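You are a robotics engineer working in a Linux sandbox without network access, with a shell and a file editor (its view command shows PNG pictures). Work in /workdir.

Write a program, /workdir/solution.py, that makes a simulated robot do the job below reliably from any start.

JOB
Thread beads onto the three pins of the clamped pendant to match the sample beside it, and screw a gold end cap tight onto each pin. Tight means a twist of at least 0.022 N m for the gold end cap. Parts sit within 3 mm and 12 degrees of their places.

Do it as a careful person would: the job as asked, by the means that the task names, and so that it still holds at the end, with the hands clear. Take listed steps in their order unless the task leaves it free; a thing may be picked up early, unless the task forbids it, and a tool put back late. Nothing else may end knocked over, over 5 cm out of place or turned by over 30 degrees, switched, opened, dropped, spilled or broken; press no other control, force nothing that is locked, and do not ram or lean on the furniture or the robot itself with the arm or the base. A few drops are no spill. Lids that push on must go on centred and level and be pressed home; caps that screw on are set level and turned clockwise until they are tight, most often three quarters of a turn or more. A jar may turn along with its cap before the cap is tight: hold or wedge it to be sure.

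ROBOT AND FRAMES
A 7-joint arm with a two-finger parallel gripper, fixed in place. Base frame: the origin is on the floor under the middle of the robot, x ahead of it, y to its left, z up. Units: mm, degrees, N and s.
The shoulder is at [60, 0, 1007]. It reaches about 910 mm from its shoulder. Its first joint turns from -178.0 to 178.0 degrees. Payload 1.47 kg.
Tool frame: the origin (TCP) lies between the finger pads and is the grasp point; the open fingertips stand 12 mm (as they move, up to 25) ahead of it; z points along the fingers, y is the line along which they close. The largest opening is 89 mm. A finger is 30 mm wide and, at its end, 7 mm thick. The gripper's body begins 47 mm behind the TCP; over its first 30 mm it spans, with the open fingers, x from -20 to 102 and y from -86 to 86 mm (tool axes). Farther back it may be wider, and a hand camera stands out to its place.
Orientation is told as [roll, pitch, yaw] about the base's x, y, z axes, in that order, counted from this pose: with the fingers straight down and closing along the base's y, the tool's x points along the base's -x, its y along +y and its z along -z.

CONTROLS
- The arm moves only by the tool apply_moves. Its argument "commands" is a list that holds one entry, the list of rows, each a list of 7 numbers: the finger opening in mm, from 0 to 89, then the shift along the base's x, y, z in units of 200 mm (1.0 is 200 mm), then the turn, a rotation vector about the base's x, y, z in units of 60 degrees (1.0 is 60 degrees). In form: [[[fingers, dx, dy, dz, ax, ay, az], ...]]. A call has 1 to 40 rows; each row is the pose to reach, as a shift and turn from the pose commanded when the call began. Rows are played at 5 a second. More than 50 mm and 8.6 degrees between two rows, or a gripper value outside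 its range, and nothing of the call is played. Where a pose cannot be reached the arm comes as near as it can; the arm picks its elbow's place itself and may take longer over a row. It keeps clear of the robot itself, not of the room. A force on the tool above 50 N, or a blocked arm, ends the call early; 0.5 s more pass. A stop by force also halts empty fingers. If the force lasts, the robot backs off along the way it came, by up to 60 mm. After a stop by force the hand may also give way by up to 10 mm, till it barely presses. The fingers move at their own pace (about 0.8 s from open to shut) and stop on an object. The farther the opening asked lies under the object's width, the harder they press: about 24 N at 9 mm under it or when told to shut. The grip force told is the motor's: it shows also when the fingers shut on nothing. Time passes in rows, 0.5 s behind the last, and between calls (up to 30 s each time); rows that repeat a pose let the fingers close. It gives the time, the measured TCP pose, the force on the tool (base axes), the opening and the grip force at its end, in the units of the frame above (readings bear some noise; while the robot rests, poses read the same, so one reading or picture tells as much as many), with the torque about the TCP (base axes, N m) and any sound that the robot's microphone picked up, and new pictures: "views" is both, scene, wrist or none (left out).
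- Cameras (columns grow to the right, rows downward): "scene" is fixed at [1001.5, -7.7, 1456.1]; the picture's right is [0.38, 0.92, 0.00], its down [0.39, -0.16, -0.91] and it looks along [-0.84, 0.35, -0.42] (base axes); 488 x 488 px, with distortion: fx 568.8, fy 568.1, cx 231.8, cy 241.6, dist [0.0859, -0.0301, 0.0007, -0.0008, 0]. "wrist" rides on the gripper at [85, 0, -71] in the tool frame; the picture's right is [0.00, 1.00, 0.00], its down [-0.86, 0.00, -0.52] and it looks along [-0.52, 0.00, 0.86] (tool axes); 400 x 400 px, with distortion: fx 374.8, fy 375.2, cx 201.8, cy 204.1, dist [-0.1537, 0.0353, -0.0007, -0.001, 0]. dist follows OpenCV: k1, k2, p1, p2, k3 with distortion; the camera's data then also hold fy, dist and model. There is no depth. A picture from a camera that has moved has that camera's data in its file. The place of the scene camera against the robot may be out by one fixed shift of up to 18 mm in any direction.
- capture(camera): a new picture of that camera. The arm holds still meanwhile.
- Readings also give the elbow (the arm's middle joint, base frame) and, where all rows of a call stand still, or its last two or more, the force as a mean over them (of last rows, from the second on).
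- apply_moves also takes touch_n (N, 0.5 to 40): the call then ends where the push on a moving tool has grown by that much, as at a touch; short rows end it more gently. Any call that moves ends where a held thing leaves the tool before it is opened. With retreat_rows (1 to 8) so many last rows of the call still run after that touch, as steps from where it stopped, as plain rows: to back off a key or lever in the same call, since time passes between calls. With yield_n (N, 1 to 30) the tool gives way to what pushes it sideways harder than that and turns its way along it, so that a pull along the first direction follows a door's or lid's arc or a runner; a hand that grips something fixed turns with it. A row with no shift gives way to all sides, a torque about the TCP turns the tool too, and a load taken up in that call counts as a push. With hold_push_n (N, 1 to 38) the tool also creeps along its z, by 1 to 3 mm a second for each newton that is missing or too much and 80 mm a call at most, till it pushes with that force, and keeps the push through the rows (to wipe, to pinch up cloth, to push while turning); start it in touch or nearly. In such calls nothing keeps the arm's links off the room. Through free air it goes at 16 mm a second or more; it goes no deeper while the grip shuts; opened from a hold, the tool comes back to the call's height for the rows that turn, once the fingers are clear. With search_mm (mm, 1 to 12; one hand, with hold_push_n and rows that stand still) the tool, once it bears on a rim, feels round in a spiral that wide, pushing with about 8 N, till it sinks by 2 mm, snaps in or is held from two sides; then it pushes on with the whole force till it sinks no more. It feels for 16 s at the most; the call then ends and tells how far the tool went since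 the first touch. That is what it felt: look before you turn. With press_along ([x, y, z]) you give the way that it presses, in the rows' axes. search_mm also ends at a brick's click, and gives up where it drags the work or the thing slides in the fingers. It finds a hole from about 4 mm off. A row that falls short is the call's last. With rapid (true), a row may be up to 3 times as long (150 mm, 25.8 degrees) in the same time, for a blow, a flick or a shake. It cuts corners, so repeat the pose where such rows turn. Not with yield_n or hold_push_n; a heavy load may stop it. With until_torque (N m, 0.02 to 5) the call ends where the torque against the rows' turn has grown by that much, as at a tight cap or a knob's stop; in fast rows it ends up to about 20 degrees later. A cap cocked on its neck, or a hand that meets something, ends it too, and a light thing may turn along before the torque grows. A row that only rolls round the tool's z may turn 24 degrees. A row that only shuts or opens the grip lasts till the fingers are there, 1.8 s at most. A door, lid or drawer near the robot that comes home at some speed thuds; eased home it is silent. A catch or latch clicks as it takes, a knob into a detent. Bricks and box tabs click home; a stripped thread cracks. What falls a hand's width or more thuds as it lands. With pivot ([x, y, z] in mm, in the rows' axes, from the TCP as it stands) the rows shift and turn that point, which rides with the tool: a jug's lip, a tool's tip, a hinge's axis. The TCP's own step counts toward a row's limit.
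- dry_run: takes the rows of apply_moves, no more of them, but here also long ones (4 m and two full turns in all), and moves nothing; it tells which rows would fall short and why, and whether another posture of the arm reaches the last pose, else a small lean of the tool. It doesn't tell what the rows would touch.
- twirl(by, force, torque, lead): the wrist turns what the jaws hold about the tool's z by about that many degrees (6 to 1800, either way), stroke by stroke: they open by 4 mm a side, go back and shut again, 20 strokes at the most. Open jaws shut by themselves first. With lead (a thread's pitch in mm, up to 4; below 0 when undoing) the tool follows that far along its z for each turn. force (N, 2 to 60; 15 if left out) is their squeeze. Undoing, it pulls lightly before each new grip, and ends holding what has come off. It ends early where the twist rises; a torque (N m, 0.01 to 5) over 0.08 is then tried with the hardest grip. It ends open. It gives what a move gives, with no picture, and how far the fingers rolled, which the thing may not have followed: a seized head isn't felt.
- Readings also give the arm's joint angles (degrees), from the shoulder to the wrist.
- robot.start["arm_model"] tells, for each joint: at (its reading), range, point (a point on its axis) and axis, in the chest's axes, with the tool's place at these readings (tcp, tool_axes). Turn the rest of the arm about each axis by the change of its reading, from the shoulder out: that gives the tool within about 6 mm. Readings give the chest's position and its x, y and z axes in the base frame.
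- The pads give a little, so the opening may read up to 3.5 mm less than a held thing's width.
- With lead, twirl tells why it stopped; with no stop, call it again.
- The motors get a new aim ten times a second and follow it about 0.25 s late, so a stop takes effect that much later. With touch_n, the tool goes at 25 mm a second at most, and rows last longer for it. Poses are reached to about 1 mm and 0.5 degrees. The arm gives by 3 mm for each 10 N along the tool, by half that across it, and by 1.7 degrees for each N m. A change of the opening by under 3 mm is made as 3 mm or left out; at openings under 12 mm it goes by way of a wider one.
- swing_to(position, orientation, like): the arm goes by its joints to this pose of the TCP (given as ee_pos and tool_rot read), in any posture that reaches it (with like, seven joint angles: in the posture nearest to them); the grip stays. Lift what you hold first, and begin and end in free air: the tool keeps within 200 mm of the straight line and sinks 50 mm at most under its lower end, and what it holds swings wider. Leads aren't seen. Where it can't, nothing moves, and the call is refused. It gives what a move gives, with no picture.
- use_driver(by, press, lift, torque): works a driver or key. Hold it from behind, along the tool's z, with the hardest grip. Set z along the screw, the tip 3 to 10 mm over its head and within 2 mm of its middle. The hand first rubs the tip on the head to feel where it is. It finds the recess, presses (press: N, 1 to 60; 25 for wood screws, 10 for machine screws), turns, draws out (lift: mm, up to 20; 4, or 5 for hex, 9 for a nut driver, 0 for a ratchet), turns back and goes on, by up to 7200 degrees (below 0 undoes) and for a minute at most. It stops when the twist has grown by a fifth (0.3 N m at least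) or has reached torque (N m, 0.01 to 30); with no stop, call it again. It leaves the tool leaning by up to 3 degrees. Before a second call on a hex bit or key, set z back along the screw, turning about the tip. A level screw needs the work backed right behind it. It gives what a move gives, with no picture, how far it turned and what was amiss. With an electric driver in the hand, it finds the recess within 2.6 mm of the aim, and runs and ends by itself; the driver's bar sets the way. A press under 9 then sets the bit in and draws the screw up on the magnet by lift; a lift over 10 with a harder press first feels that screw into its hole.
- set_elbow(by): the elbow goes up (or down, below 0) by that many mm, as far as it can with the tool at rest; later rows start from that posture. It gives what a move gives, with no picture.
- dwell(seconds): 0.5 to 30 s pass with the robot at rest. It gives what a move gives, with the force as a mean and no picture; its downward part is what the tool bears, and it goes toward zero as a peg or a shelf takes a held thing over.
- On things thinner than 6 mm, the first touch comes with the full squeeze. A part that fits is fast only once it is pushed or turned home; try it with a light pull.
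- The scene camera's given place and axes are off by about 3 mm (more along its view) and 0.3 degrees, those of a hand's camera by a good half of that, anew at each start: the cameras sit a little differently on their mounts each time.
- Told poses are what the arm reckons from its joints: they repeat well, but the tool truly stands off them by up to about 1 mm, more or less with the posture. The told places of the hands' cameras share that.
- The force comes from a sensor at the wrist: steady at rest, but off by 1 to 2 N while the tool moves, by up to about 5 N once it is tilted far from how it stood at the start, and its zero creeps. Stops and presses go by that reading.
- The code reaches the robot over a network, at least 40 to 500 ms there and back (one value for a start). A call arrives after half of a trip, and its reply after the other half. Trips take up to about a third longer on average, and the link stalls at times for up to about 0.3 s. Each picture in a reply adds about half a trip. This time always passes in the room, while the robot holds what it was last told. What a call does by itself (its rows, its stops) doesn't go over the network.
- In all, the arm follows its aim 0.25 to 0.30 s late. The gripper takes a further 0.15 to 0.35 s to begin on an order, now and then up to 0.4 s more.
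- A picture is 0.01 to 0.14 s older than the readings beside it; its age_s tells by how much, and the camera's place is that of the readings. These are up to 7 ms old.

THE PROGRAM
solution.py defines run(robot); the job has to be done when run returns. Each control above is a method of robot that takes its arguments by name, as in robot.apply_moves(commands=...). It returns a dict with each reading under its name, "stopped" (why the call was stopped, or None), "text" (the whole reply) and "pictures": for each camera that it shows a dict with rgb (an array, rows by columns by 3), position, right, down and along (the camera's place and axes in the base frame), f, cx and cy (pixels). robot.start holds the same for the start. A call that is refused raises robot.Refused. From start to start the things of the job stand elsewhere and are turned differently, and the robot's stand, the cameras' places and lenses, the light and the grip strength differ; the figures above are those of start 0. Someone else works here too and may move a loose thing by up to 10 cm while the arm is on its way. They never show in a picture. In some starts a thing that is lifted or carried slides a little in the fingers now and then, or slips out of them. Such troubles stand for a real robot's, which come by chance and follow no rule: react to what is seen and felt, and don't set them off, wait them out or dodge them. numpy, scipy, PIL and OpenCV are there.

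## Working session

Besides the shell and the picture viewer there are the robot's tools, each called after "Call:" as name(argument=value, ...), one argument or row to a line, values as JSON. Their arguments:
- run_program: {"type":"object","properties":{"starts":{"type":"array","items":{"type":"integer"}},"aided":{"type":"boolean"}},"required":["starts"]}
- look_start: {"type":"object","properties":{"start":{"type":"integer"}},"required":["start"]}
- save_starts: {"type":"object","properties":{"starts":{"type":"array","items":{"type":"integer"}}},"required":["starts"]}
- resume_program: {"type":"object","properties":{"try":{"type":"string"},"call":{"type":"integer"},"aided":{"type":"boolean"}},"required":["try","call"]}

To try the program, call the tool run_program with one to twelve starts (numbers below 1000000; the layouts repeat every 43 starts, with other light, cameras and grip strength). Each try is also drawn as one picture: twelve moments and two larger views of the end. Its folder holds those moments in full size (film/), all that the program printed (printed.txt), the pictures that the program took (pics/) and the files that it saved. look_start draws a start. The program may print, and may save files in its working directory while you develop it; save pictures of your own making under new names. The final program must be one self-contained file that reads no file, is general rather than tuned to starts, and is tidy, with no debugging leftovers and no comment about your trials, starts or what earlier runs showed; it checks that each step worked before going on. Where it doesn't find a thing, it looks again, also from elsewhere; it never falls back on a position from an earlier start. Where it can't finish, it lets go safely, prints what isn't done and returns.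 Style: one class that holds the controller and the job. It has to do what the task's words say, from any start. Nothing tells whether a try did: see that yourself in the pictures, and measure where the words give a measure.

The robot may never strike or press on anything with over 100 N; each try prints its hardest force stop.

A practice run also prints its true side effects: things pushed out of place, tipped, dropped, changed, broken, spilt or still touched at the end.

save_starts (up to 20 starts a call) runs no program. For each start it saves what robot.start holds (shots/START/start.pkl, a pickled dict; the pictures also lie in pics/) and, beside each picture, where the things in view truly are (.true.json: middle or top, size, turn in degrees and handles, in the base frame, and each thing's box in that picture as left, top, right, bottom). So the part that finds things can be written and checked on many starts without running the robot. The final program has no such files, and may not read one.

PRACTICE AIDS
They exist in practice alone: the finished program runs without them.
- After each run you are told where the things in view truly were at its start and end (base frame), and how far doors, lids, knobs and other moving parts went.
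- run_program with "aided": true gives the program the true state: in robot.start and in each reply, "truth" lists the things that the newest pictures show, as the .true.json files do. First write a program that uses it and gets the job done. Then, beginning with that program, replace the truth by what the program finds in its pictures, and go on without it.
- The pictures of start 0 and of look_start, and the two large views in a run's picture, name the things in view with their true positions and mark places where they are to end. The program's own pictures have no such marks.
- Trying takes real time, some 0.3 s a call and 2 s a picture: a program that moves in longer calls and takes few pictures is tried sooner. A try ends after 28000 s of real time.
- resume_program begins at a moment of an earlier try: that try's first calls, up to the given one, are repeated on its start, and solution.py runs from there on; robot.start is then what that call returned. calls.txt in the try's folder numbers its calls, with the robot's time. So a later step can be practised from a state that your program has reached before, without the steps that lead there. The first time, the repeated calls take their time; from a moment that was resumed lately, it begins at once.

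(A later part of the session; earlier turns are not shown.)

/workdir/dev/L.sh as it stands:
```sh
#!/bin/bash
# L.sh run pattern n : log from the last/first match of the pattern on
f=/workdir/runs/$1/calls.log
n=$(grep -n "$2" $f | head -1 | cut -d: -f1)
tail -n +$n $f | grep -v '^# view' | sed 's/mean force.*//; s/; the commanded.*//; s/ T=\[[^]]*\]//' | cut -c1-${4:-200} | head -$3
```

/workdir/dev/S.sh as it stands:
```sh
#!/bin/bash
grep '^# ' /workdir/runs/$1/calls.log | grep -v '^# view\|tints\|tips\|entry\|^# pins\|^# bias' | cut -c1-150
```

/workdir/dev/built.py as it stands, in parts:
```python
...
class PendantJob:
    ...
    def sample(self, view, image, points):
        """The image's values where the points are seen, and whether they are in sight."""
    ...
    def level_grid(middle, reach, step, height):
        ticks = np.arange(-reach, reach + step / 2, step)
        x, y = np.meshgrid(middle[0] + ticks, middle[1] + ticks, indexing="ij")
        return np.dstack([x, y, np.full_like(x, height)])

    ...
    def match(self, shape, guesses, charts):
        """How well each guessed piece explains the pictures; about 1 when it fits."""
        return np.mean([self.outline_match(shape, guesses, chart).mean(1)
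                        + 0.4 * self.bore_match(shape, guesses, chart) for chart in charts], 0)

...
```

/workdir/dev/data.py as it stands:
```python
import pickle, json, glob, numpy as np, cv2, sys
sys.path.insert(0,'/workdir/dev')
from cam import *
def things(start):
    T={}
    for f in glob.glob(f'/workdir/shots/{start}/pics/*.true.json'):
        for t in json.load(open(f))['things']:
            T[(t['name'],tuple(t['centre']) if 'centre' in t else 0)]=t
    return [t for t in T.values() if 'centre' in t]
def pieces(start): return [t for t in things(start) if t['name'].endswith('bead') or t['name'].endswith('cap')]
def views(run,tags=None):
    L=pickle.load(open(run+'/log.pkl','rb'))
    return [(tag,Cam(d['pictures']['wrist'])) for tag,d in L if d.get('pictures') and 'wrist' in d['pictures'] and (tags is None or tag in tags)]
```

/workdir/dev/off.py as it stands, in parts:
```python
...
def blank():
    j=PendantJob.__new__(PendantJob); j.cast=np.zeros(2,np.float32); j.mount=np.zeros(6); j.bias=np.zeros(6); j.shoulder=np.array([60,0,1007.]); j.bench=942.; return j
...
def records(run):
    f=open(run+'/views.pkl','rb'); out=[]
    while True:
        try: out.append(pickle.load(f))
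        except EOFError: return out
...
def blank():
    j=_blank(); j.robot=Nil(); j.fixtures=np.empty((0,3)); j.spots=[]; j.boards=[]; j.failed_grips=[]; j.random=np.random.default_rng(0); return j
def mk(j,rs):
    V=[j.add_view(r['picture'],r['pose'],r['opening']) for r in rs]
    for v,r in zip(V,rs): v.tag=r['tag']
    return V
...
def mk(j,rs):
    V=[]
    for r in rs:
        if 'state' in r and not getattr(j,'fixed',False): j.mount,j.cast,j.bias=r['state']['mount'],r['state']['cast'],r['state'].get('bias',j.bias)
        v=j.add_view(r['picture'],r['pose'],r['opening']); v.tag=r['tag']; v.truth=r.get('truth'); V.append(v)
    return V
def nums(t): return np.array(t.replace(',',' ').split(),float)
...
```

```bash
cd /workdir; dev/S.sh 024_start33 | tail -n +8 | head -90
```

```text
# inspect pink [418.09 357.23 949.9 ] barrel standing [417.   358.44 953.95   0.     0.     0.  ] 5.6 0.99 | round standing 0.71
# grip [417.   358.44 972.85 165.     0.  ] [ 0.   0.  18.9] True 0  0 room 19.2 0.0
# hover [-0.53  0.28] 0.99
# gripped [ 0.32 -0.   18.75] 13.6
# in hand barrel 0.2 0.87 0.2 0.87 0.0
# down to -48.3 0.9 13.6
# inspect teal [301.82 366.6  949.9 ] cube standing [301.53 366.53 947.01   0.     0.    17.91] -0.4 1.01 | round standing 0.63
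# grip [301.53 366.53 966.91 -72.09   0.  ] [ 0.   0.  19.9] True 0  0 room 13.5 0.0
# hover [-0.08  0.18] 1.04
# gripped [ 0.11  0.   19.79] 13.3
# in hand cube -0.1 1.24 -0.1 1.24 0.0
# down to -34.0 0.0 13.3
# inspect pale [518.26 389.66 949.9 ] round standing [518.04 388.72 952.62   0.     0.     0.  ] 5.0 0.99 | cube standing 0.61
# grip [513.7  387.55 972.27  15.     0.  ] [ 4.5   0.   19.65] True 0  10 room 46.8 0.0
# hover [0.08 0.14] 0.94
# gripped [ 4.29 -0.   19.78] 15.0
# in hand round 0.8 1.02 0.8 1.02 0.0
# down to -21.4 -0.6 15.0
# inspect pink [253.71 512.24 949.9 ] barrel standing [253.2  510.89 952.77   0.     0.     0.  ] 4.4 0.85 | cube standing 0.66
# grip [253.2  510.89 971.67 -60.     0.  ] [ 0.   0.  18.9] True 0  2 room 11.1 0.0
# hover [-0.08  0.28] 0.83
# gripped [ 0.69 -0.   18.93] 13.3
# in hand barrel -0.3 1.75 -0.3 1.75 0.0
# down to -49.8 -0.8 12.9
# inspect teal [226.24 445.72 949.9 ] barrel standing [224.62 447.65 953.56   0.     0.     0.  ] 5.2 1.1 | round standing 0.68
# inspect teal [179.68 504.2  949.9 ] cube standing [179.23 505.94 952.38   0.     0.    90.  ] 5.0 1.09 | cube lying 0.73
# grip [176.23 505.94 972.28 180.     0.  ] [-3.   0.  19.9] True 0  6 room 58.4 0.0
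# hover [-0.    0.31] 1.17
# gripped [-2.93 -0.   20.22] 13.3
# in hand cube -0.0 1.76 -0.0 1.76 0.0
# down to -33.6 0.2 13.3
# inspect pale [301.02 578.91 949.9 ] ribbed leaning [298.59 577.44 947.56   9.28  39.98   0.  ] -0.4 0.25 | ribbed lying 0.25
# inspect pale [300.92 576.89 949.9 ] ribbed standing [302.35 579.26 944.61   0.     0.     0.  ] -0.8 0.25 | cube lying 0.23
# inspect pale [301.4  576.32 949.9 ] ribbed lying [299.44 576.86 948.16  53.43  90.     0.  ] -0.2 0.21 | ribbed standing 0.19
# inspect pale [301.47 575.94 949.9 ] cube lying [297.74 574.58 947.1   11.46  90.     0.  ] -0.2 0.22 | ribbed leaning 0.21
# inspect pale [301.62 577.62 949.9 ] ribbed standing [302.51 579.55 944.88   0.     0.     0.  ] -0.5 0.24 | ribbed lying 0.23
# inspect pale [301.5  576.71 949.9 ] ribbed lying [298.71 577.54 947.54  54.24  90.     0.  ] -0.9 0.23 | ribbed standing 0.22
# inspect pale [301.3 576.5 949.9] ribbed standing [302.2  579.62 944.66   0.     0.     0.  ] -0.7 0.23 | ribbed leaning 0.22
# inspect pale [301.09 576.25 949.9 ] cube lying [297.39 574.62 947.14  12.37  90.     0.  ] -0.1 0.2 | ribbed leaning 0.19
# inspect pale [300.96 575.51 949.9 ] ribbed standing [302.53 578.91 944.66   0.     0.     0.  ] -0.7 0.24 | cube lying 0.22
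# inspect pale [300.54 576.32 949.9 ] ribbed standing [302.5  578.69 944.66   0.     0.     0.  ] -0.7 0.28 | ribbed leaning 0.25
# inspect pale [300.46 576.45 949.9 ] ribbed standing [302.44 578.39 944.7    0.     0.     0.  ] -0.7 0.26 | ribbed leaning 0.25
# inspect pale [301.61 576.41 949.9 ] ribbed standing [302.72 578.69 944.84   0.     0.     0.  ] -0.6 0.21 | cube lying 0.21
# inspect pale [300.55 576.15 949.9 ] ribbed standing [301.67 580.36 944.75   0.     0.     0.  ] -0.7 0.23 | cube lying 0.21
# inspect pale [301.59 576.51 949.9 ] ribbed standing [302.35 579.3  944.65   0.     0.     0.  ] -0.8 0.24 | ribbed leaning 0.24
# inspect pale [300.78 576.79 949.9 ] ribbed standing [302.04 579.86 944.61   0.     0.     0.  ] -0.8 0.24 | ribbed lying 0.24
# inspect pale [300.84 576.84 949.9 ] cube lying [297.36 574.7  947.37  12.43  90.     0.  ] 0.1 0.22 | ribbed standing 0.21
# inspect pale [301.43 575.98 949.9 ] ribbed leaning [298.67 576.57 947.09  33.41  39.99   0.  ] -0.9 0.23 | cube lying 0.22
# inspect pale [301.58 576.45 949.9 ] ribbed leaning [299.17 577.27 947.25  22.5   40.     0.  ] -0.7 0.24 | ribbed lying 0.23
# inspect pale [301.65 576.42 949.9 ] ribbed standing [302.25 579.4  944.65   0.     0.     0.  ] -0.8 0.25 | ribbed leaning 0.22
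# inspect pale [300.62 576.85 949.9 ] cube lying [297.24 574.79 947.02  12.54  90.     0.  ] -0.2 0.22 | ribbed lying 0.21
# inspect pale [301.27 576.34 949.9 ] ribbed standing [302.29 579.73 944.76   0.     0.     0.  ] -0.6 0.24 | ribbed lying 0.23
# inspect pale [301.47 575.85 949.9 ] ribbed standing [302.22 579.7  944.64   0.     0.     0.  ] -0.8 0.21 | ribbed lying 0.2
# inspect pale [301.3  576.34 949.9 ] ribbed standing [303.33 578.05 945.26   0.     0.     0.  ] -0.1 0.2 | ribbed lying 0.2
# inspect pale [300.89 576.92 949.9 ] ribbed leaning [298.74 576.54 947.53  13.09  40.     0.  ] -0.4 0.21 | cube lying 0.2
# inspect pale [300.65 576.92 949.9 ] ribbed standing [301.98 580.23 944.43   0.     0.     0.  ] -1.0 0.24 | cube lying 0.23
# inspect pale [301.28 577.15 949.9 ] ribbed leaning [298.79 576.57 947.68  12.1   40.     0.  ] -0.3 0.23 | ribbed lying 0.22
# inspect pale [301.31 577.07 949.9 ] ribbed lying [299.25 576.89 948.08  54.52  90.     0.  ] -0.3 0.23 | ribbed standing 0.23
# inspect pale [301.86 577.17 949.9 ] ribbed lying [299.41 577.09 947.81  54.97  90.     0.  ] -0.6 0.26 | ribbed standing 0.21
# inspect pale [301.13 577.22 949.9 ] cube lying [297.83 574.89 947.13  12.67  90.     0.  ] -0.1 0.22 | ribbed standing 0.22
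# inspect pale [300.87 576.47 949.9 ] ribbed standing [301.99 579.74 944.59   0.     0.     0.  ] -0.8 0.21 | ribbed lying 0.21
# inspect pale [300.93 577.03 949.9 ] ribbed standing [302.   579.59 944.65   0.     0.     0.  ] -0.7 0.26 | ribbed lying 0.24
# inspect pale [301.52 577.18 949.9 ] ribbed standing [302.04 580.1  944.78   0.     0.     0.  ] -0.6 0.2 | cube lying 0.2
# inspect pale [300.82 576.91 949.9 ] ribbed standing [302.22 579.64 944.55   0.     0.     0.  ] -0.8 0.27 | round lying 0.23
# inspect pale [301.35 576.19 949.9 ] ribbed standing [302.33 580.09 944.67   0.     0.     0.  ] -0.7 0.29 | cube lying 0.25
# inspect pale [300.64 576.15 949.9 ] ribbed standing [302.56 579.45 944.45   0.     0.     0.  ] -0.9 0.25 | cube lying 0.24
# inspect pale [300.84 575.56 949.9 ] ribbed standing [302.32 579.87 944.58   0.     0.     0.  ] -0.8 0.26 | round lying 0.22
# inspect pale [301.64 576.43 949.9 ] ribbed standing [302.58 579.47 944.65   0.     0.     0.  ] -0.7 0.24 | ribbed leaning 0.22
# inspect pale [301.07 576.72 949.9 ] ribbed standing [302.47 578.51 944.79   0.     0.     0.  ] -0.6 0.26 | ribbed lying 0.23
# inspect pale [301.76 576.78 949.9 ] ribbed lying [299.29 577.9  947.82  54.65  90.     0.  ] -0.6 0.24 | ribbed leaning 0.23
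# inspect pale [301.19 576.23 949.9 ] ribbed standing [302.2  579.65 944.61   0.     0.     0.  ] -0.8 0.25 | ribbed lying 0.23
# Not finished: no pale round piece was found.
# Pin 1: 3 beads on, cap not tight.
# Pin 2: 0 beads on, cap not tight.
# Pin 3: 2 beads on, cap not tight.
```

```bash
cd /workdir; dev/S.sh 024_start25 | grep -n -A100 'silver\|pale \[' | tail -90
```

```text
31-# down to -48.4 0.3 12.8
32-# inspect teal [167.97 310.01 949.1 ] barrel standing [168.29 311.77 952.55   0.     0.     0.  ] 4.9 1.05 | cube standing 0.64
33-# inspect teal [165.27 311.54 949.1 ] barrel standing [168.15 311.12 952.2    0.     0.     0.  ] 4.6 0.99 | cube standing 0.65
34-# inspect teal [165.31 311.3  949.1 ] barrel standing [168.23 311.34 952.63   0.     0.     0.  ] 5.0 1.04 | cube standing 0.62
35-# inspect teal [123.28 302.26 949.1 ] cube lying [124.36 301.75 946.84  64.4   90.     0.  ] 0.4 0.81 | cube lying 0.66
36-# grip [128.04 309.43 971.51  64.4   -5.  ] [-6.33 -0.   25.33] False 85  255 room 60.2 0.0
37-# hover [0.23 0.36] 0.96
38-# gripped [-6.02  0.   25.33] 12.8
39-# set down [ 39.95 432.59 948.71] 2.325315676863852
40-# inspect teal [ 36.48 426.16 949.1 ] cube standing [ 36.53 426.83 947.01   0.     0.    62.83] 0.4 0.94 | cube leaning 0.68
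41-# grip [ 36.53 426.83 966.91  62.83   0.  ] [ 0.   0.  19.9] True 0  0 room 99.0 0.0
42-# hover [ 0.21 -0.36] 1.11
43-# gripped [ 0.08 -0.   19.59] 13.2
44-# in hand cube 0.4 1.67 0.4 1.67 0.0
45-# down to -33.0 0.5 13.2
46:# inspect pale [302.96 404.82 949.1 ] cube standing [302.21 403.08 946.75   0.     0.    79.94] 0.2 0.85 | cube leaning 0.63
47:# inspect pale [230.73 485.92 949.1 ] round standing [230.35 484.61 946.61   0.     0.     0.  ] -0.2 0.91 | cube standing 0.61
48-# grip [230.35 484.61 966.26 135.     0.  ] [ 0.    0.   19.65] True 0  0 room 86.4 0.0
49-# hover [ 0.15 -0.01] 0.79
50-# gripped [ 0.43  0.   19.39] 15.2
51-# in hand round -0.6 0.84 -0.6 0.84 0.0
52-# down to -20.4 -0.0 15.2
53:# inspect pale [128.54 416.11 949.1 ] ribbed standing [128.09 416.3  950.11   0.     0.     0.  ] 5.5 0.73 | round standing 0.6
54-# grip [128.09 416.3  972.01 135.     0.  ] [ 0.   0.  21.9] True 0  0 room 99.0 0.0
55-# hover [-0.79 -0.34] 0.48
56-# gripped [-0.06 -0.   21.99] 13.6
57-# travel short [ 270.6  243.3 1123.7  135.     0.1] [ 270.84  243.28 1123.59  134.98    0.  ] stopped in row 11: the held thing left the tool; the com
58-# lost [ 270.6  243.3 1123.7  135.     0.1]
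59:# inspect pale [167.89 698.25 949.1 ] ribbed standing [165.75 694.3  944.07   0.     0.     0.  ] -0.5 0.17 | barrel standing 0.12
60:# inspect pale [275.85 234.06 949.1 ] ribbed standing [275.37 235.76 943.91   0.     0.     0.  ] -0.7 0.64 | ribbed leaning 0.63
61:# inspect pale [275.37 235.76 943.91] ribbed standing [275.4  235.39 944.23   0.     0.     0.  ] -0.4 0.66 | ribbed leaning 0.59
62-# grip [ 271.58  221.12  967.53 -105.    -10.  ] [-10.5    0.    25.51] False -10  378 room 4.5 0.0
63-# hover [0.87 0.76] 0.74
64-# gripped [-10.5   -0.    28.83] 0.0
65:# inspect pale [263.11 242.1  949.1 ] ribbed standing [265.52 244.74 944.01   0.     0.     0.  ] -0.6 0.66 | ribbed leaning 0.54
66-# grip [252.69 237.33 967.53 210.   -10.  ] [-10.5   -0.    25.74] False -10  350 room 8.0 0.0
67-# hover [ 0.77 -0.16] 0.57
68-# touched -0.14223116921586113
69-# gripped [-9.77 -0.   29.62] 0.0
70:# inspect pale [267.89 243.72 949.1 ] ribbed leaning [267.84 242.82 946.92 252.74  39.96   0.  ] -0.2 0.64 | ribbed standing 0.57
71-# grip [ 264.44  231.87  969.26 -107.26  -20.  ] [-3.13 -0.   24.92] False 20  330 room 7.8 0.0
72-# hover [ 0.69 -3.  ] 0.31
73:# inspect pale [267.54 241.5  949.1 ] ribbed standing [268.61 242.38 944.74   0.     0.     0.  ] 0.1 0.61 | ribbed leaning 0.52
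74-# grip [262.68 238.95 969.3  210.   -20.  ] [ 1.97 -0.   25.42] False -20  391 room 7.0 0.05
75-# hover [-0.02  1.29] 0.67
76-# gripped [ 3.4   0.   28.97] 0.0
77:# inspect pale [270.16 240.84 949.1 ] ribbed standing [270.79 240.72 945.07   0.     0.     0.  ] 0.5 0.66 | ribbed leaning 0.6
78-# grip [ 267.85  229.76  969.62 -105.    -20.  ] [-2.26  0.   26.96] False -20  469 room 7.7 0.0
79-# hover [0.95 0.19] 0.47
80-# gripped [-2.02  0.   28.97] 0.0
81:# inspect pale [269.09 241.79 949.1 ] ribbed standing [269.56 242.19 944.48   0.     0.     0.  ] -0.1 0.65 | ribbed leaning 0.5
82-# grip [259.65 239.54 970.    15.    40.  ] [-8.54  0.   26.15] False 40  505 room 5.6 0.0
83-# hover [0.47 0.08] 0.67
84-# gripped [-9.97  0.   30.47] 0.0
85:# inspect pale [269.85 241.18 949.1 ] ribbed standing [269.79 241.95 944.67   0.     0.     0.  ] 0.1 0.71 | ribbed leaning 0.67
86:# inspect pale [269.79 241.95 944.67] ribbed standing [269.82 242.11 944.58   0.     0.     0.  ] -0.0 0.68 | ribbed leaning 0.58
87-# grip [259.14 235.94 968.59 210.   -15.  ] [-5.7   0.   26.38] False -15  629 room 9.9 0.0
88-# hover [0.47 0.8 ] 0.6
89-# gripped [-4.6   0.   29.37] 0.0
90:# inspect pale [273.15 238.44 949.1 ] ribbed standing [273.66 237.98 944.6    0.     0.     0.  ] 0.0 0.62 | ribbed leaning 0.57
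91:# inspect pale [273.66 237.98 944.6 ] ribbed standing [273.28 238.88 944.47   0.     0.     0.  ] -0.1 0.61 | ribbed leaning 0.49
92-# grip [ 273.06  238.08  973.11 -105.    -20.  ] [ 9.01  0.   27.2 ] False -20  655 room 0.2 0.0
93-# hover [0.82 0.64] 0.6
94-# gripped [ 9.86 -0.   29.54] 0.0
95:# inspect pale [270.94 239.12 949.1 ] ribbed standing [272.68 240.87 944.92   0.     0.     0.  ] 0.3 0.6 | ribbed leaning 0.55
96-# grip [ 268.33  224.63  968.87 -105.    -15.  ] [-10.04   0.    27.49] False -15  721 room 8.7 0.0
97-# hover [-0.35  0.49] 0.62
98-# gripped [-9.45  0.   29.43] 0.0
99:# inspect pale [264.62 241.41 949.1 ] ribbed lying [265.04 242.12 947.87  62.07  90.     0.  ] 0.3 0.4 | ribbed leaning 0.37
100:# inspect pale [265.04 242.12 947.87] ribbed leaning [265.4  243.38 946.77 288.86  35.06   0.  ] -0.2 0.41 | ribbed lying 0.38
101:# inspect pale [265.4  243.38 946.77] ribbed leaning [265.86 243.25 946.76 253.63  32.57   0.  ] -0.1 0.36 | ribbed lying 0.36
102-# grip [ 261.11  227.07  968.59 -106.37  -15.  ] [-10.64  -0.    25.45] False 18  563 room 9.2 0.0
103-# hover [-0.56 -1.49] 0.36
104-# gripped [-9.4   0.   26.81] 10.0
105:# inspect pale [263.95 241.73 949.1 ] ribbed lying [264.17 243.26 946.99 165.71  90.     0.  ] -0.6 0.48 | barrel lying 0.3
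106-# grip [247.11 247.6  969.26 165.71 -20.  ] [-8.93  0.   26.95] False 70  538 room 3.7 0.0
107-# hover [-0.17 -0.28] 0.44
108-# gripped [-7.9  -0.   30.83] 0.0
109:# inspect pale [267.27 246.14 949.1 ] ribbed lying [266.64 245.85 947.66 176.96  90.     0.  ] 0.1 0.42 | ribbed leaning 0.33
110-# grip [250.55 246.7  970.    -3.04  40.  ] [-2.02  0.   27.48] False -50  612 room 7.0 0.0
111-# hover [1.29 0.06] 0.4
112-# gripped [-2.65  0.   30.17] 0.0
113:# inspect pale [267.29 244.21 949.1 ] ribbed lying [267.81 244.6  947.31 167.56  90.     0.  ] -0.3 0.51 | ribbed leaning 0.31
114-# grip [250.28 248.47 970.55 167.56 -20.  ] [-8.93 -0.   27.97] False 70  929 room 3.2 0.0
115-# hover [-0.47  0.34] 0.44
116-# gripped [-8.18 -0.   30.56] 0.0
117-# Not finished: the pale ribbed piece could not be brought to its pin.
118-# Pin 1: 3 beads on, cap not tight.
119-# Pin 2: 0 beads on, cap not tight.
120-# Pin 3: 3 beads on, cap not tight.
```

```bash
cd /workdir; dev/L.sh 024_start25 'inspect pale \[275.85' 60 230; grep -n 'force' runs/024_start25/calls.log | grep -v 'mean force' | cut -c1-300 | head
```

```text
# inspect pale [275.85 234.06 949.1 ] ribbed standing [275.37 235.76 943.91   0.     0.     0.  ] -0.7 0.64 | ribbed leaning 0.63
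169 apply 17  t=421.2 p=[334.4, 172.4, 1132.8] r=[0.0, 21.6, -158.5] F=[0.0, 0.3, 0.6] w=87.2/0.0 j=[94, -59, -29, 131, -42, 89, 50] e=1197  
170 apply 18  t=425.5 p=[342.7, 158.0, 1010.7] r=[0.3, 39.9, -74.9] F=[0.1, -0.1, 0.2] w=87.2/0.1 j=[98, -98, -59, 142, -44, 84, -38] e=995  
171 apply 5  t=427.2 p=[342.8, 158.4, 1189.0] r=[0.3, 39.8, -74.9] F=[-0.1, 0.0, 0.3] w=87.2/0.1 j=[110, -79, -41, 116, -28, 93, -32] e=1100  
172 swing  {'position': [337.8771617492317, 306.58531784356643, 1242.3628852827953], 'like': [47.82230739417139, -20.0, 0.0, 90.0, 0.0, 80.0, 0.0], 'orientation': [0.0, 31.0, -132.1776926058286]} t=429.7 p=[337.9, 307.2, 1241.4] r
173 apply 14  t=433.1 p=[246.7, 206.1, 1037.1] r=[0.0, 40.0, -75.0] F=[-0.2, 0.3, 0.4] w=87.2/0.0 j=[52, -58, -26, 156, 17, 66, -76] e=1202  
# inspect pale [275.37 235.76 943.91] ribbed standing [275.4  235.39 944.23   0.     0.     0.  ] -0.4 0.66 | ribbed leaning 0.59
# grip [ 271.58  221.12  967.53 -105.    -10.  ] [-10.5    0.    25.51] False -10  378 room 4.5 0.0
174 apply 17  t=441.4 p=[257.4, 211.0, 1132.9] r=[-0.3, 18.1, -167.0] F=[0.0, 0.2, 0.3] w=24.0/0.0 j=[12, -55, 23, 132, 15, 82, 16] e=1214  
175 apply 14  t=444.8 p=[267.5, 216.4, 1132.6] r=[-0.2, -3.7, 101.2] F=[0.2, -0.2, -0.1] w=24.0/0.0 j=[-10, -44, 31, 120, 25, 99, 96] e=1248  
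176 apply 8  t=447.0 p=[271.2, 217.2, 988.7] r=[0.2, -9.9, 75.2] F=[-0.3, 0.3, 0.4] w=24.0/0.0 j=[-1, -51, 33, 149, 34, 74, 118] e=1225  
177 apply 2  t=448.0 p=[270.2, 217.6, 989.2] r=[0.2, -9.9, 75.2] F=[-0.4, 0.2, 0.6] w=24.0/0.2 j=[-1, -51, 33, 149, 35, 74, 118] e=1224  
#T silver ribbed bead [277.0, 236.0, 944.0] local [-11.5  -2.   47.9] yaw -23.0 tilt 0
# hover [0.87 0.76] 0.74
178 apply 9 {'touch_n': 4} t=450.5 p=[270.9, 221.1, 967.8] r=[0.2, -9.9, 75.2] F=[-0.3, 0.2, 0.2] w=24.0/0.1 j=[0, -50, 35, 151, 36, 70, 118] e=1227  
179 apply 2  t=452.1 p=[270.9, 220.7, 970.8] r=[0.2, -10.0, 75.2] F=[-0.6, -0.2, 2.0] w=0.0/21.0 j=[0, -51, 35, 151, 36, 71, 118] e=1226 stopped in row 2: the force on the tool passed its limit at 50 N (the readings are from af 
# gripped [-10.5   -0.    28.83] 0.0
180 apply 2  t=453.7 p=[270.9, 220.6, 971.2] r=[0.2, -10.0, 75.2] F=[0.1, -0.1, 1.5] w=24.0/0.1 j=[0, -51, 35, 151, 36, 71, 118] e=1226  
181 apply 1  t=454.5 p=[270.3, 217.3, 989.0] r=[0.1, -10.0, 75.2] F=[-0.2, 0.0, 0.2] w=24.0/0.1 j=[-1, -51, 33, 149, 35, 74, 118] e=1224   stops so far: 1, the hardest at 50 N
182 apply 7  t=456.6 p=[229.2, 236.3, 1058.0] r=[0.0, -20.1, 75.0] F=[-0.2, 0.3, 0.3] w=88.0/0.0 j=[4, -62, 25, 146, 39, 82, 122] e=1186  
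183 apply 7  t=458.7 p=[291.4, 158.2, 1008.5] r=[0.0, -20.0, 75.0] F=[0.2, 0.3, -0.1] w=88.0/0.1 j=[-1, -55, 17, 154, 33, 74, 107] e=1215  
#T blue barrel bead [284.0, 180.0, 947.0] local [ 3.  12.8 64.3] yaw 132.0 tilt 0
# inspect pale [263.11 242.1  949.1 ] ribbed standing [265.52 244.74 944.01   0.     0.     0.  ] -0.6 0.66 | ribbed leaning 0.54
# grip [252.69 237.33 967.53 210.   -10.  ] [-10.5   -0.    25.74] False -10  350 room 8.0 0.0
184 apply 16  t=464.8 p=[279.3, 181.1, 1132.9] r=[-0.2, -16.9, 168.2] F=[-0.7, 0.5, 0.3] w=24.0/0.1 j=[21, -26, 6, 113, 13, 106, 40] e=1293   stops so far: 1, the hardest at 50 N
185 apply 13  t=468.1 p=[266.6, 203.8, 1132.3] r=[-0.2, -14.1, -98.7] F=[-0.5, 0.0, 0.3] w=24.0/0.0 j=[43, -24, 6, 112, -5, 104, -34] e=1295   stops so far: 1, the hardest at 50 N
186 apply 13  t=471.3 p=[254.5, 226.6, 1132.1] r=[0.0, -11.2, -6.0] F=[-0.6, 0.4, 0.3] w=24.0/0.1 j=[65, -38, -5, 124, -13, 89, -113] e=1270   stops so far: 1, the hardest at 50 N
187 apply 9  t=473.7 p=[249.0, 235.7, 989.1] r=[0.1, -10.0, 30.1] F=[-0.2, 0.1, 0.3] w=24.0/0.1 j=[75, -45, -17, 151, -19, 65, -142] e=1250   stops so far: 1, the hardest at 50 N
188 apply 2  t=474.7 p=[248.9, 235.5, 989.2] r=[0.1, -10.1, 30.1] F=[-0.3, 0.1, 0.3] w=24.0/0.1 j=[75, -45, -17, 151, -19, 65, -142] e=1249   stops so far: 1, the hardest at 50 N
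#T silver ribbed bead [265.0, 244.0, 944.0] local [-10.   -0.8  47.7] yaw -19.0 tilt 0
# hover [ 0.77 -0.16] 0.57
189 apply 10 {'touch_n': 4} t=477.6 p=[252.3, 237.0, 967.3] r=[0.1, -10.1, 30.1] F=[-0.5, 0.4, 0.6] w=24.0/0.0 j=[74, -44, -18, 154, -20, 61, -141] e=1254 stopped in row 10: the force on the tool changed by as much as was asked
# touched -0.14223116921586113
190 apply 1  t=478.4 p=[252.5, 236.9, 968.6] r=[0.1, -10.1, 30.1] F=[-0.4, 0.1, 0.0] w=24.0/0.1 j=[74, -44, -18, 154, -20, 61, -142] e=1253   stops so far: 1, the hardest at 50 N
191 apply 2  t=480.0 p=[252.6, 237.3, 971.4] r=[0.2, -10.3, 30.1] F=[-0.6, -0.9, 5.2] w=0.0/20.7 j=[74, -44, -18, 154, -20, 61, -141] e=1253  
# gripped [-9.77 -0.   29.62] 0.0
192 apply 2  t=481.9 p=[252.5, 237.2, 971.5] r=[0.2, -10.3, 30.1] F=[-0.3, 0.1, 0.3] w=24.0/0.1 j=[74, -44, -18, 154, -20, 61, -141] e=1253  
193 apply 1  t=482.7 p=[248.8, 235.3, 986.5] r=[-0.2, -9.7, 30.1] F=[-0.4, 1.0, 0.5] w=24.0/0.1 j=[74, -45, -17, 151, -19, 65, -142] e=1251   stops so far: 1, the hardest at 50 N
194 apply 8  t=484.9 p=[248.9, 287.4, 1110.3] r=[-0.1, -0.2, 15.0] F=[-0.7, -0.1, 0.2] w=88.4/0.0 j=[75, -26, -14, 118, -6, 88, -132] e=1292  
195 apply 7  t=487.0 p=[200.2, 190.7, 1084.4] r=[-0.1, -0.2, 15.0] F=[-0.4, 0.1, 0.4] w=88.4/0.0 j=[72, -48, -11, 136, -8, 92, -130] e=1240  
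# inspect pale [267.89 243.72 949.1 ] ribbed leaning [267.84 242.82 946.92 252.74  39.96   0.  ] -0.2 0.64 | ribbed standing 0.57
# grip [ 264.44  231.87  969.26 -107.26  -20.  ] [-3.13 -0.   24.92] False 20  330 room 7.8 0.0
196 apply 16  t=493.0 p=[219.8, 200.2, 1131.3] r=[-0.1, -6.5, -81.3] F=[-0.7, 0.0, 0.5] w=24.0/0.1 j=[42, -37, 8, 121, 0, 100, -50] e=1271   stops so far: 1, the hardest at 50 N
197 apply 14  t=496.4 p=[239.0, 208.8, 1132.1] r=[-0.2, -12.9, -177.3] F=[-0.3, 0.1, 0.3] w=24.0/0.0 j=[16, -31, 17, 115, 15, 106, 30] e=1284   stops so far: 1, the hardest at 50 N
198 apply 14  t=499.9 p=[258.5, 218.7, 1133.2] r=[0.1, -18.8, 86.3] F=[-0.4, -0.2, 0.6] w=24.0/0.2 j=[-8, -52, 22, 129, 36, 96, 106] e=1226   stops so far: 1, the hardest at 50 N
199 apply 5  t=501.5 p=[260.8, 219.8, 1004.5] r=[0.3, -19.9, 72.7] F=[-0.1, 0.3, -0.4] w=24.0/0.0 j=[0, -60, 28, 154, 42, 75, 116] e=1192   stops so far: 1, the hardest at 50 N
200 apply 2  t=502.5 p=[261.9, 224.6, 989.4] r=[0.2, -19.9, 72.7] F=[-0.5, 0.1, 0.1] w=24.0/0.0 j=[0, -60, 30, 156, 44, 72, 116] e=1194   stops so far: 1, the hardest at 50 N
#T silver ribbed bead [270.0, 244.0, 944.0] local [-4.2 -2.1 49.8] yaw -24.0 tilt 0
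# hover [ 0.69 -3.  ] 0.31
201 apply 1  t=503.4 p=[261.1, 219.1, 1004.4] r=[0.1, -20.0, 72.7] F=[-0.5, 0.1, 0.6] w=24.0/0.1 j=[0, -60, 28, 154, 42, 75, 116] e=1192   stops so far: 1, the hardest at 50 N
202 apply 7  t=505.5 p=[221.8, 243.9, 1060.4] r=[-0.1, -20.2, 74.9] F=[-0.3, 0.2, 0.2] w=87.6/0.2 j=[2, -64, 27, 146, 41, 84, 122] e=1178  
203 apply 7  t=507.6 p=[283.8, 166.2, 1011.2] r=[0.0, -20.2, 74.9] F=[-0.2, 0.0, 0.3] w=87.6/0.1 j=[-3, -58, 19, 154, 36, 76, 107] e=1206  
#T blue barrel bead [284.0, 180.0, 947.0] local [ 9.6  3.4 64.9] yaw 132.0 tilt 0
# inspect pale [267.54 241.5  949.1 ] ribbed standing [268.61 242.38 944.74   0.     0.     0.  ] 0.1 0.61 | ribbed leaning 0.52
# grip [262.68 238.95 969.3  210.   -20.  ] [ 1.97 -0.   25.42] False -20  391 room 7.0 0.05
204 apply 16  t=513.9 p=[274.4, 186.4, 1133.5] r=[-0.2, -20.1, 168.2] F=[-0.4, -0.2, 0.4] w=23.6/0.1 j=[20, -24, 6, 112, 16, 108, 40] e=1296   stops so far: 1, the hardest at 50 N
205 apply 13  t=517.1 p=[264.6, 204.8, 1133.3] r=[0.0, -20.0, -99.0] F=[-0.4, 0.2, 0.5] w=23.6/0.1 j=[39, -21, 11, 108, -7, 109, -33] e=1299   stops so far: 1, the hardest at 50 N
206 apply 13  t=520.5 p=[255.0, 225.1, 1132.9] r=[0.0, -20.1, -5.5] F=[-0.5, 0.4, 0.7] w=23.6/0.0 j=[64, -42, 0, 129, -19, 86, -110] e=1261   stops so far: 1, the hardest at 50 N
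207 apply 8  t=522.7 p=[251.5, 232.5, 1004.4] r=[-0.1, -19.9, 30.0] F=[-0.3, 0.0, 0.1] w=23.6/0.0 j=[74, -54, -14, 156, -25, 62, -137] e=1222   stops so far: 1, the hardest at 50 N
208 apply 2  t=523.7 p=[256.2, 234.9, 989.7] r=[-0.1, -20.0, 29.9] F=[-0.2, 0.7, 0.2] w=23.6/0.0 j=[74, -52, -15, 158, -27, 58, -136] e=1227   stops so far: 1, the hardest at 50 N
28:13 apply 12 {'touch_n': 3.0} t=35.5 p=[296.6, 269.8, 1104.5] r=[-0.1, 0.0, -45.3] F=[-0.6, -0.4, 0.7] T=[0.04, -0.07, 0.0] w=15.6/0.1 j=[38, -23, 8, 116, 3, 86, -89] e=1297 stopped in row 12: the force on the tool changed by as much as was asked; the commanded po  
103:44 apply 22 {'touch_n': 5} t=124.7 p=[329.3, 253.3, 1036.4] r=[0.2, 0.1, 135.1] F=[-0.4, -0.2, 0.8] T=[0.01, -0.01, 0.01] w=13.6/25.8 j=[10, -24, 28, 126, 11, 76, 78] e=1293 stopped in row 21: the force on the tool changed by as much as was asked; the commanded po  
128:56 apply 17 {'touch_n': 5} t=152.1 p=[331.7, 250.9, 1052.2] r=[0.3, 0.1, 135.2] F=[-0.4, -0.5, 0.9] T=[0.05, -0.03, 0.0] w=13.2/25.3 j=[6, -25, 30, 123, 12, 79, 76] e=1292 stopped in row 17: the force on the tool changed by as much as was asked; the commanded po  
152:68 apply 15 {'touch_n': 5} t=180.3 p=[324.6, 257.4, 1063.6] r=[0.0, -0.1, 134.7] F=[-0.4, 0.2, 0.7] T=[-0.03, 0.0, 0.0] w=14.8/25.6 j=[16, -23, 22, 122, 9, 80, 81] e=1295 stopped in row 15: the force on the tool changed by as much as was asked; the commanded po  
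179:82 apply 21 {'touch_n': 5} t=213.4 p=[281.1, 301.2, 1035.9] r=[0.1, 0.0, -45.2] F=[0.2, 0.0, 0.7] T=[-0.02, 0.07, 0.01] w=12.8/26.2 j=[64, -21, -9, 126, -3, 74, -78] e=1299 stopped in row 21: the force on the tool changed by as much as was asked; the commanded po  
253:119 apply 16 {'touch_n': 3.0} t=303.0 p=[32.8, 418.8, 969.6] r=[0.0, 50.0, -117.4] F=[0.3, -0.2, 1.0] T=[-0.04, 0.01, -0.01] w=12.8/26.1 j=[52, -43, 52, 163, -6, 7, 51] e=1244 stopped in row 11: the force on the tool changed by as much as was asked; the commanded po  
277:131 apply 17 {'touch_n': 5} t=329.2 p=[281.3, 300.9, 1051.5] r=[0.2, 0.1, -44.5] F=[-0.3, -0.1, 1.5] T=[-0.03, -0.01, 0.01] w=13.2/25.9 j=[75, -22, -18, 124, -7, 77, -76] e=1298 stopped in row 15: the force on the tool changed by as much as was asked; the commanded po  
306:145 apply 15 {'touch_n': 5} t=361.8 p=[281.0, 301.8, 1064.0] r=[0.0, -0.1, -44.9] F=[0.0, 0.0, 1.0] T=[-0.01, 0.01, 0.01] w=15.2/26.2 j=[79, -22, -20, 121, -8, 80, -74] e=1297 stopped in row 15: the force on the tool changed by as much as was asked; the commanded po  
391:189 apply 10 {'touch_n': 4} t=477.6 p=[252.3, 237.0, 967.3] r=[0.1, -10.1, 30.1] F=[-0.5, 0.4, 0.6] T=[-0.04, -0.08, 0.01] w=24.0/0.0 j=[74, -44, -18, 154, -20, 61, -141] e=1254 stopped in row 10: the force on the tool changed by as much as was asked; the commanded po  stops so far: 1, the harde
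```

```bash
cd /workdir; cat dev/t32.py dev/off.py; grep -n -B6 -A3 'inspect pale \[301.02' runs/024_start33/calls.log | cut -c1-200
```

```text
from off import *
# t32.py  run:view:x,y,z ...  crops round a place
ims=[]
for a in sys.argv[1:]:
    run,ks,p=a.split(':'); rs=records('/workdir/runs/'+run); j=blank(); p=nums(p)
    for k in ks.split(','):
        v=mk(j,[rs[int(k)]])[0]; c=j.project(v,p); s=375/np.linalg.norm(p-v.place); kk=300/(2*50*s)
        M=np.array([[kk,0,150-kk*c[0]],[0,kk,150-kk*c[1]]]); ims.append(cv2.warpAffine(v.rgb,M,(300,300),flags=cv2.INTER_CUBIC))
show(ims,4)
# offline access to the program's class
import glob, pickle, sys, time, numpy as np, cv2
from data import things, pieces
src=''.join(open(f).read() for f in sorted(glob.glob('/workdir/src/*.py')))
exec(compile(src,'/workdir/dev/built.py','exec')); open('/workdir/dev/built.py','w').write(src)
np.set_printoptions(suppress=True,linewidth=170,precision=2)
def pose_of(d):
    R=Rotation.from_euler('xyz',d['tool_rot'],degrees=True).as_matrix()@np.diag([-1.,1,-1])
    return np.array([*d['ee_pos'],np.degrees(np.arctan2(R[0,1],-R[1,1])),np.degrees(np.arctan2(R[2,0],-R[2,2]))])
def blank():
    j=PendantJob.__new__(PendantJob); j.cast=np.zeros(2,np.float32); j.mount=np.zeros(6); j.bias=np.zeros(6); j.shoulder=np.array([60,0,1007.]); j.bench=942.; return j
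def load(j,run,tags=None):
    V=[];last=None
    for tag,d in pickle.load(open(run+'/log.pkl','rb')):
        if 'ee_pos' in d: last=d
        if d.get('pictures') and 'wrist' in d['pictures'] and (tags is None or tag in tags):
            v=j.add_view(d['pictures']['wrist'],pose_of(last),last['gripper_width']); v.tag=tag; V.append(v)
    return V
def show(ims,cols,size=None,name='m'):
    ims=[np.clip(i,0,255).astype(np.uint8) for i in ims]; ims=[i if i.ndim==3 else np.dstack([i]*3) for i in ims]
    if size: ims=[cv2.resize(i,(size,size),interpolation=cv2.INTER_CUBIC if size>i.shape[0] else cv2.INTER_AREA) for i in ims]
    while len(ims)%cols: ims.append(ims[0]*0)
    cv2.imwrite(f'/workdir/view/{name}.png',np.vstack([np.hstack(ims[k:k+cols]) for k in range(0,len(ims),cols)])[:,:,::-1])
class Nil:
    def keep(s,*a): pass
def records(run):
    f=open(run+'/views.pkl','rb'); out=[]
    while True:
        try: out.append(pickle.load(f))
        except EOFError: return out
_blank=blank
def blank():
    j=_blank(); j.robot=Nil(); j.fixtures=np.empty((0,3)); j.spots=[]; j.boards=[]; j.failed_grips=[]; j.random=np.random.default_rng(0); return j
def mk(j,rs):
    V=[j.add_view(r['picture'],r['pose'],r['opening']) for r in rs]
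    for v,r in zip(V,rs): v.tag=r['tag']
    return V
import re, json, os
def setup(run):
    """Replays the set-up of a run offline; gives the job and the close-view pairs."""
    rs=records(run); j=blank(); log=open(run+'/calls.log').read()
    m=re.search(r'# clamp namespace\(match=\S+ turn=np.float64\((.*?)\), place=array\(\[(.*?)\]',log)
    j.clamp=SimpleNamespace(turn=float(m[1]),place=np.array(eval(m[2]),float)); j.bench=j.clamp.place[2]
    j.outward=j.azimuth(j.clamp.place)+j.wrap(j.clamp.turn+90-j.azimuth(j.clamp.place),180)
    j.balance_colours(mk(j,[r for r in rs if 'find_clamp' in r['tag']]))
    import io,contextlib
    with contextlib.redirect_stdout(io.StringIO()): j.fit_pins(mk(j,[r for r in rs if 'measure_pins' in r['tag']]))
    j.add_fixture(j.clamp,CLAMP_BLOCKS)
    m=re.findall(r'# sample namespace\(match=\S+ turn=np.float64\((.*?)\), place=array\(\[(.*?)\]',log)[-1]
    j.model=SimpleNamespace(turn=float(m[0]),place=np.array(eval(m[1]),float)); j.add_fixture(j.model,SAMPLE_BLOCKS)
    j.log=log; j.rs=rs
    return j
def pairs(j):
    out=[]
    for m in re.finditer(r'# spot (\w+) \[(.*?)\] (\S+)\n((?:(?!# spot).*\n)*)',j.log):
        ks=[int(k) for k in re.findall(r'# view (\d+)',m[4])]
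        if 'travel short' in m[4] or len(ks)<2: continue
        out.append((SimpleNamespace(colour=m[1],place=np.array(m[2].split(),float),strength=float(m[3])),ks[:2]))
    return out
def overlay(j,fit,view,size=160,half=16):
    mid=fit.guess[:3]; ch=j.outline_map(view,mid,fit.spot.colour); s=375/np.linalg.norm(mid-view.place); c=j.project(view,mid); k=size/(2*half*s)
    M=np.array([[k,0,size/2-k*c[0]],[0,k,size/2-k*c[1]]]); im=cv2.warpAffine(view.rgb,M,(size,size),flags=cv2.INTER_CUBIC); im=np.clip(im*(190/np.percentile(im,97)),0,255).astype(np.uint8)
    P=mid+ch.rays*j.outline_radii(fit.shape,fit.guess[None],ch)[0][:,None]
    for p in j.project(view,P)@M[:,:2].T+M[:,2]: cv2.circle(im,(int(p[0]*8),int(p[1]*8)),4,(0,255,0),-1,cv2.LINE_AA,3)
    m,a,f,o=(v[0] for v in j.stances(fit.guess[None])); e=m+a*np.sign(a@-ch.sight)*(SHAPES[fit.shape][1][-1][1]-BORE_SINK)
    for t in np.arange(0,6.28,0.52):
        p=j.project(view,e+BORE_RADIUS*(f*np.cos(t)+o*np.sin(t)))@M[:,:2].T+M[:,2]; cv2.circle(im,(int(p[0]*8),int(p[1]*8)),4,(255,255,0),-1,cv2.LINE_AA,3)
    return im

import io, contextlib
def quiet(): return contextlib.redirect_stdout(io.StringIO())
def mk(j,rs):
    V=[]
    for r in rs:
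        if 'state' in r and not getattr(j,'fixed',False): j.mount,j.cast,j.bias=r['state']['mount'],r['state']['cast'],r['state'].get('bias',j.bias)
        v=j.add_view(r['picture'],r['pose'],r['opening']); v.tag=r['tag']; v.truth=r.get('truth'); V.append(v)
    return V
def nums(t): return np.array(t.replace(',',' ').split(),float)
def setup2(run):
    """State of a full run after its set-up, from the log."""
    run=run if '/' in run else '/workdir/runs/'+run
    rs=records(run); j=blank(); log=open(run+'/calls.log').read(); j.log=log; j.rs=rs
    st=[r for r in rs if 'survey' in r['tag']][0]['state']; j.mount,j.cast,j.bench=st['mount'],st['cast'],st['bench']
    feet=nums(re.findall(r'# pins \[(.*?)\]',log)[-1]).reshape(3,3)
    j.outward=j.bearing(feet[2]-feet[0])-90; j.outward=j.azimuth(feet[1])+j.wrap(j.outward-j.azimuth(feet[1])); j.feet=feet
    j.clamp=SimpleNamespace(turn=j.outward+90,place=np.append(feet[1,:2],j.bench)); j.add_fixture(j.clamp,CLAMP_BLOCKS)
    m=re.findall(r'# sample namespace\(match=\S+ turn=np.float64\((.*?)\), place=array\(\[(.*?)\]',log)[-1]
    j.model=SimpleNamespace(turn=float(m[0]),place=nums(m[1])); j.add_fixture(j.model,SAMPLE_BLOCKS)
    j.overview=mk(j,[r for r in rs if 'find_sample' in r['tag']]); j.pose=j.overview[-1].pose
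    return j
218-105 apply 2  t=290.3 p=[314.3, 480.7, 1052.5] r=[0.1, 0.2, -44.6] F=[0.0, -0.1, 0.1] T=[0.01, 0.01, 0.0] w=20.4/0.1 j=[56, 13, 7, 87, -1, 80, -72] e=1281  mean force: [-0.03, -0.26, 0.1] 
219-106 apply 2  t=291.5 p=[314.1, 480.6, 1098.1] r=[0.1, 0.2, -44.6] F=[-0.1, -0.3, -0.3] T=[0.05, 0.0, -0.01] w=20.4/0.1 j=[56, 14, 7, 78, -2, 88, -72] e=1278  
220-107 apply 14  t=295.2 p=[349.2, 546.9, 1038.9] r=[0.0, 0.1, -74.9] F=[-0.4, -0.5, -0.3] T=[0.08, -0.06, 0.0] w=88.4/0.0 j=[59, 31, 5, 63, -2, 86, -42] e=1232  mean force: [0.01, 0.24, -0.56] 
221-# view 44 ['close_views', 'inspect']
222-108 apply 7  t=297.6 p=[253.3, 595.5, 1013.6] r=[0.0, 0.1, -74.9] F=[0.2, -0.2, 0.1] T=[0.03, 0.04, -0.01] w=88.4/0.1 j=[67, 32, 7, 65, -4, 83, -31] e=1227  mean force: [-0.04, -0.09, -0.03] 
223-# view 45 ['close_views', 'inspect']
224:# inspect pale [301.02 578.91 949.9 ] ribbed leaning [298.59 577.44 947.56   9.28  39.98   0.  ] -0.4 0.25 | ribbed lying 0.25
225-109 apply 15  t=303.4 p=[274.9, 553.6, 1170.1] r=[0.2, 30.9, -134.8] F=[-0.1, -0.5, -0.2] T=[0.06, -0.01, 0.02] w=88.4/0.1 j=[70, 2, 4, 92, -17, 59, 34] e=1297  mean force: [0.06, -0.52, -0.15] 
226-# view 46 ['look_down', 'find_piece']
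227-110 apply 11  t=306.8 p=[328.5, 522.6, 1039.2] r=[0.1, 0.1, -105.0] F=[-0.4, -0.1, 0.0] T=[0.01, -0.05, 0.0] w=88.4/0.1 j=[64, 23, -1, 75, 0, 82, -12] e=1257  mean force: [-0.03, -0.31, -0.4] 
```

```bash
cd /workdir/dev; grep -n "view [0-9]* \['close_views\|view [0-9]* \['picture\|inspect pale" ../runs/024_start25/calls.log | cut -c1-100 | sed -n 22,46p; python t32.py 024_start33:44,45,46,47:295,573,947 024_start25:65,66,67,68:277,236,944
```

```text
282:# view 69 ['close_views', 'inspect']
284:# view 70 ['close_views', 'inspect']
285:# inspect pale [302.96 404.82 949.1 ] cube standing [302.21 403.08 946.75   0.     0.    79.94] 
287:# view 71 ['close_views', 'inspect']
289:# view 72 ['close_views', 'inspect']
290:# inspect pale [230.73 485.92 949.1 ] round standing [230.35 484.61 946.61   0.     0.     0.  ]
311:# view 75 ['close_views', 'inspect']
313:# view 76 ['close_views', 'inspect']
314:# inspect pale [128.54 416.11 949.1 ] ribbed standing [128.09 416.3  950.11   0.     0.     0.  
333:# view 79 ['close_views', 'inspect']
335:# view 80 ['close_views', 'inspect']
336:# inspect pale [167.89 698.25 949.1 ] ribbed standing [165.75 694.3  944.07   0.     0.     0.  
351:# view 87 ['close_views', 'inspect']
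353:# view 88 ['close_views', 'inspect']
354:# inspect pale [275.85 234.06 949.1 ] ribbed standing [275.37 235.76 943.91   0.     0.     0.  
357:# view 89 ['close_views', 'inspect']
361:# view 90 ['close_views', 'inspect']
362:# inspect pale [275.37 235.76 943.91] ribbed standing [275.4  235.39 944.23   0.     0.     0.  
377:# view 92 ['close_views', 'inspect']
380:# view 93 ['close_views', 'inspect']
381:# inspect pale [263.11 242.1  949.1 ] ribbed standing [265.52 244.74 944.01   0.     0.     0.  
399:# view 95 ['close_views', 'inspect']
401:# view 96 ['close_views', 'inspect']
402:# inspect pale [267.89 243.72 949.1 ] ribbed leaning [267.84 242.82 946.92 252.74  39.96   0.  ]
414:# view 98 ['close_views', 'inspect']
```

View /workdir/view/m.png

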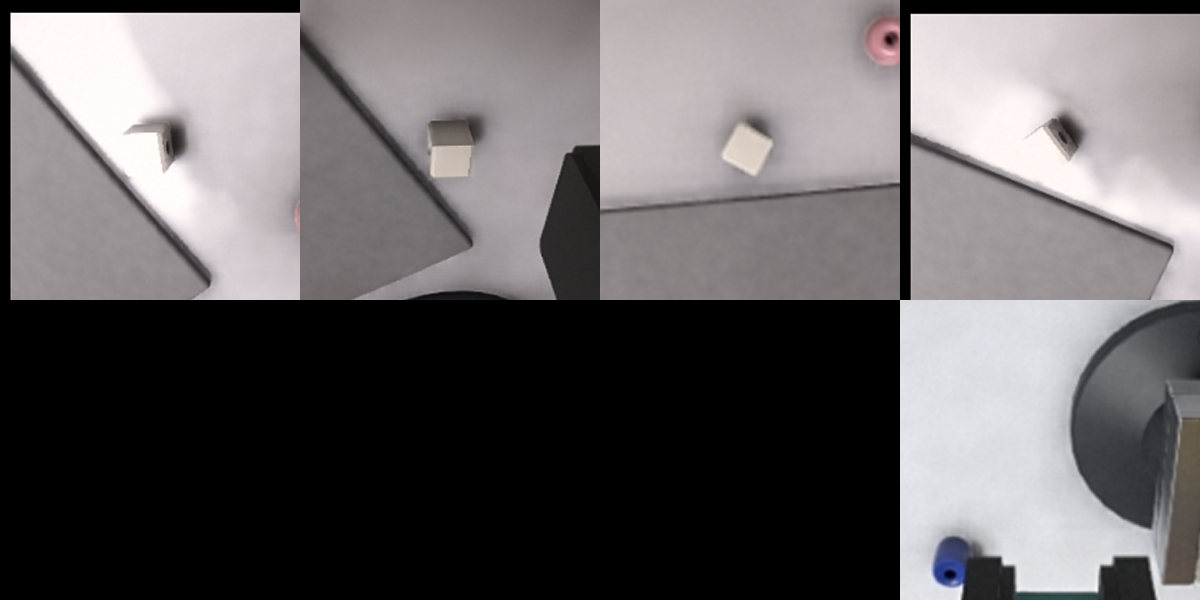

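```bash
cd /workdir/dev; cat > t36.py <<'E'
from off import *
# glare statistics of all near views
out=[]
for run in sorted(glob.glob('/workdir/runs/02[014]_start*')):
    log=open(run+'/calls.log').read(); rs=records(run); j=blank(); ks=[]
    for l in log.split('\n'):
        m=re.match(r"# view (\d+) \['close_views",l)
        if m: ks.append(int(m[1]))
        m=re.match(r"# inspect (\w+) \[(.*?)\] (\w+) (\w+) \[(.*?)\] (\S+) (\S+)",l)
        if m:
            p=nums(m[5])[:3]; g=[]
            for v in mk(j,[rs[k] for k in ks[-2:]]):
                rgb,seen=j.sample(v,v.rgb,j.level_grid(p,14,1,p[2]))
                g.append((rgb.max(2)>250).mean())
            out.append((max(g),run[-11:],ks[-2:],m[1],m[3],m[7],np.round(g,2)))
out.sort(key=lambda o:-o[0]); print(len(out))
seen=set()
for o in out[:90]:
    if (o[1],o[3]) in seen: continue
    seen.add((o[1],o[3])); print(*o[1:])
E
python t36.py; python t32.py 024_start25:87,88,89,90,91,92,93,94:275,238,944
```

```text
509
024_start33 [146, 147] pale cube 0.22 [0.47 0.  ]
/024_start2 [106, 107] gold cap 0.84 [0.41 0.  ]
024_start17 [95, 96] gold cap 0.74 [0.39 0.  ]
021_start21 [38, 39] teal cube 1.0 [0.31 0.  ]
024_start39 [57, 58] pale round 0.92 [0.29 0.  ]
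024_start39 [46, 47] teal cube 1.03 [0.28 0.  ]
/020_start0 [49, 50] pink barrel 0.94 [0.24 0.01]
024_start39 [99, 100] gold cap 0.71 [0.24 0.  ]
/024_start2 [61, 62] pale ribbed 0.04 [0.23 0.  ]
024_start39 [76, 77] pink round 0.82 [0.21 0.01]
/021_start3 [99, 100] gold cap 0.73 [0.2 0. ]
024_start17 [91, 92] pale cube 0.83 [0.19 0.  ]
021_start39 [40, 41] pink barrel 0.84 [0.   0.17]
021_start39 [46, 47] teal cube 1.0 [0.17 0.  ]
021_start21 [25, 26] pink barrel 0.97 [0.16 0.  ]
/020_start5 [54, 55] pale round 0.79 [0.16 0.  ]
/021_start3 [40, 41] pink round 0.99 [0.16 0.01]
021_start23 [127, 128] gold cap 0.8 [0.14 0.  ]
021_start21 [76, 77] purple hexagonal 0.84 [0.14 0.  ]
024_start25 [65, 66] teal cube 0.94 [0.12 0.  ]
024_start21 [93, 94] gold cap 0.67 [0.1  0.03]
024_start11 [86, 87] pale cube 0.76 [0.1 0. ]
020_start40 [103, 104] gold cap 0.76 [0.09 0.  ]
021_start14 [64, 65] pale ribbed 0.58 [0.09 0.  ]
021_start23 [115, 116] pale cube 0.75 [0.09 0.  ]
021_start39 [50, 51] pale cube 0.95 [0.08 0.  ]
/020_start0 [96, 97] gold cap 0.78 [0.06 0.  ]
024_start17 [83, 84] pink round 1.14 [0.06 0.  ]
021_start14 [76, 77] pink round 0.91 [0.05 0.  ]
021_start23 [104, 105] pink round 1.06 [0.03 0.  ]
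/021_start3 [87, 88] pale cube 0.94 [0.03 0.  ]
/020_start0 [67, 68] pale ribbed 0.69 [0.02 0.  ]
/020_start5 [68, 69] pink round 0.98 [0.02 0.  ]
```

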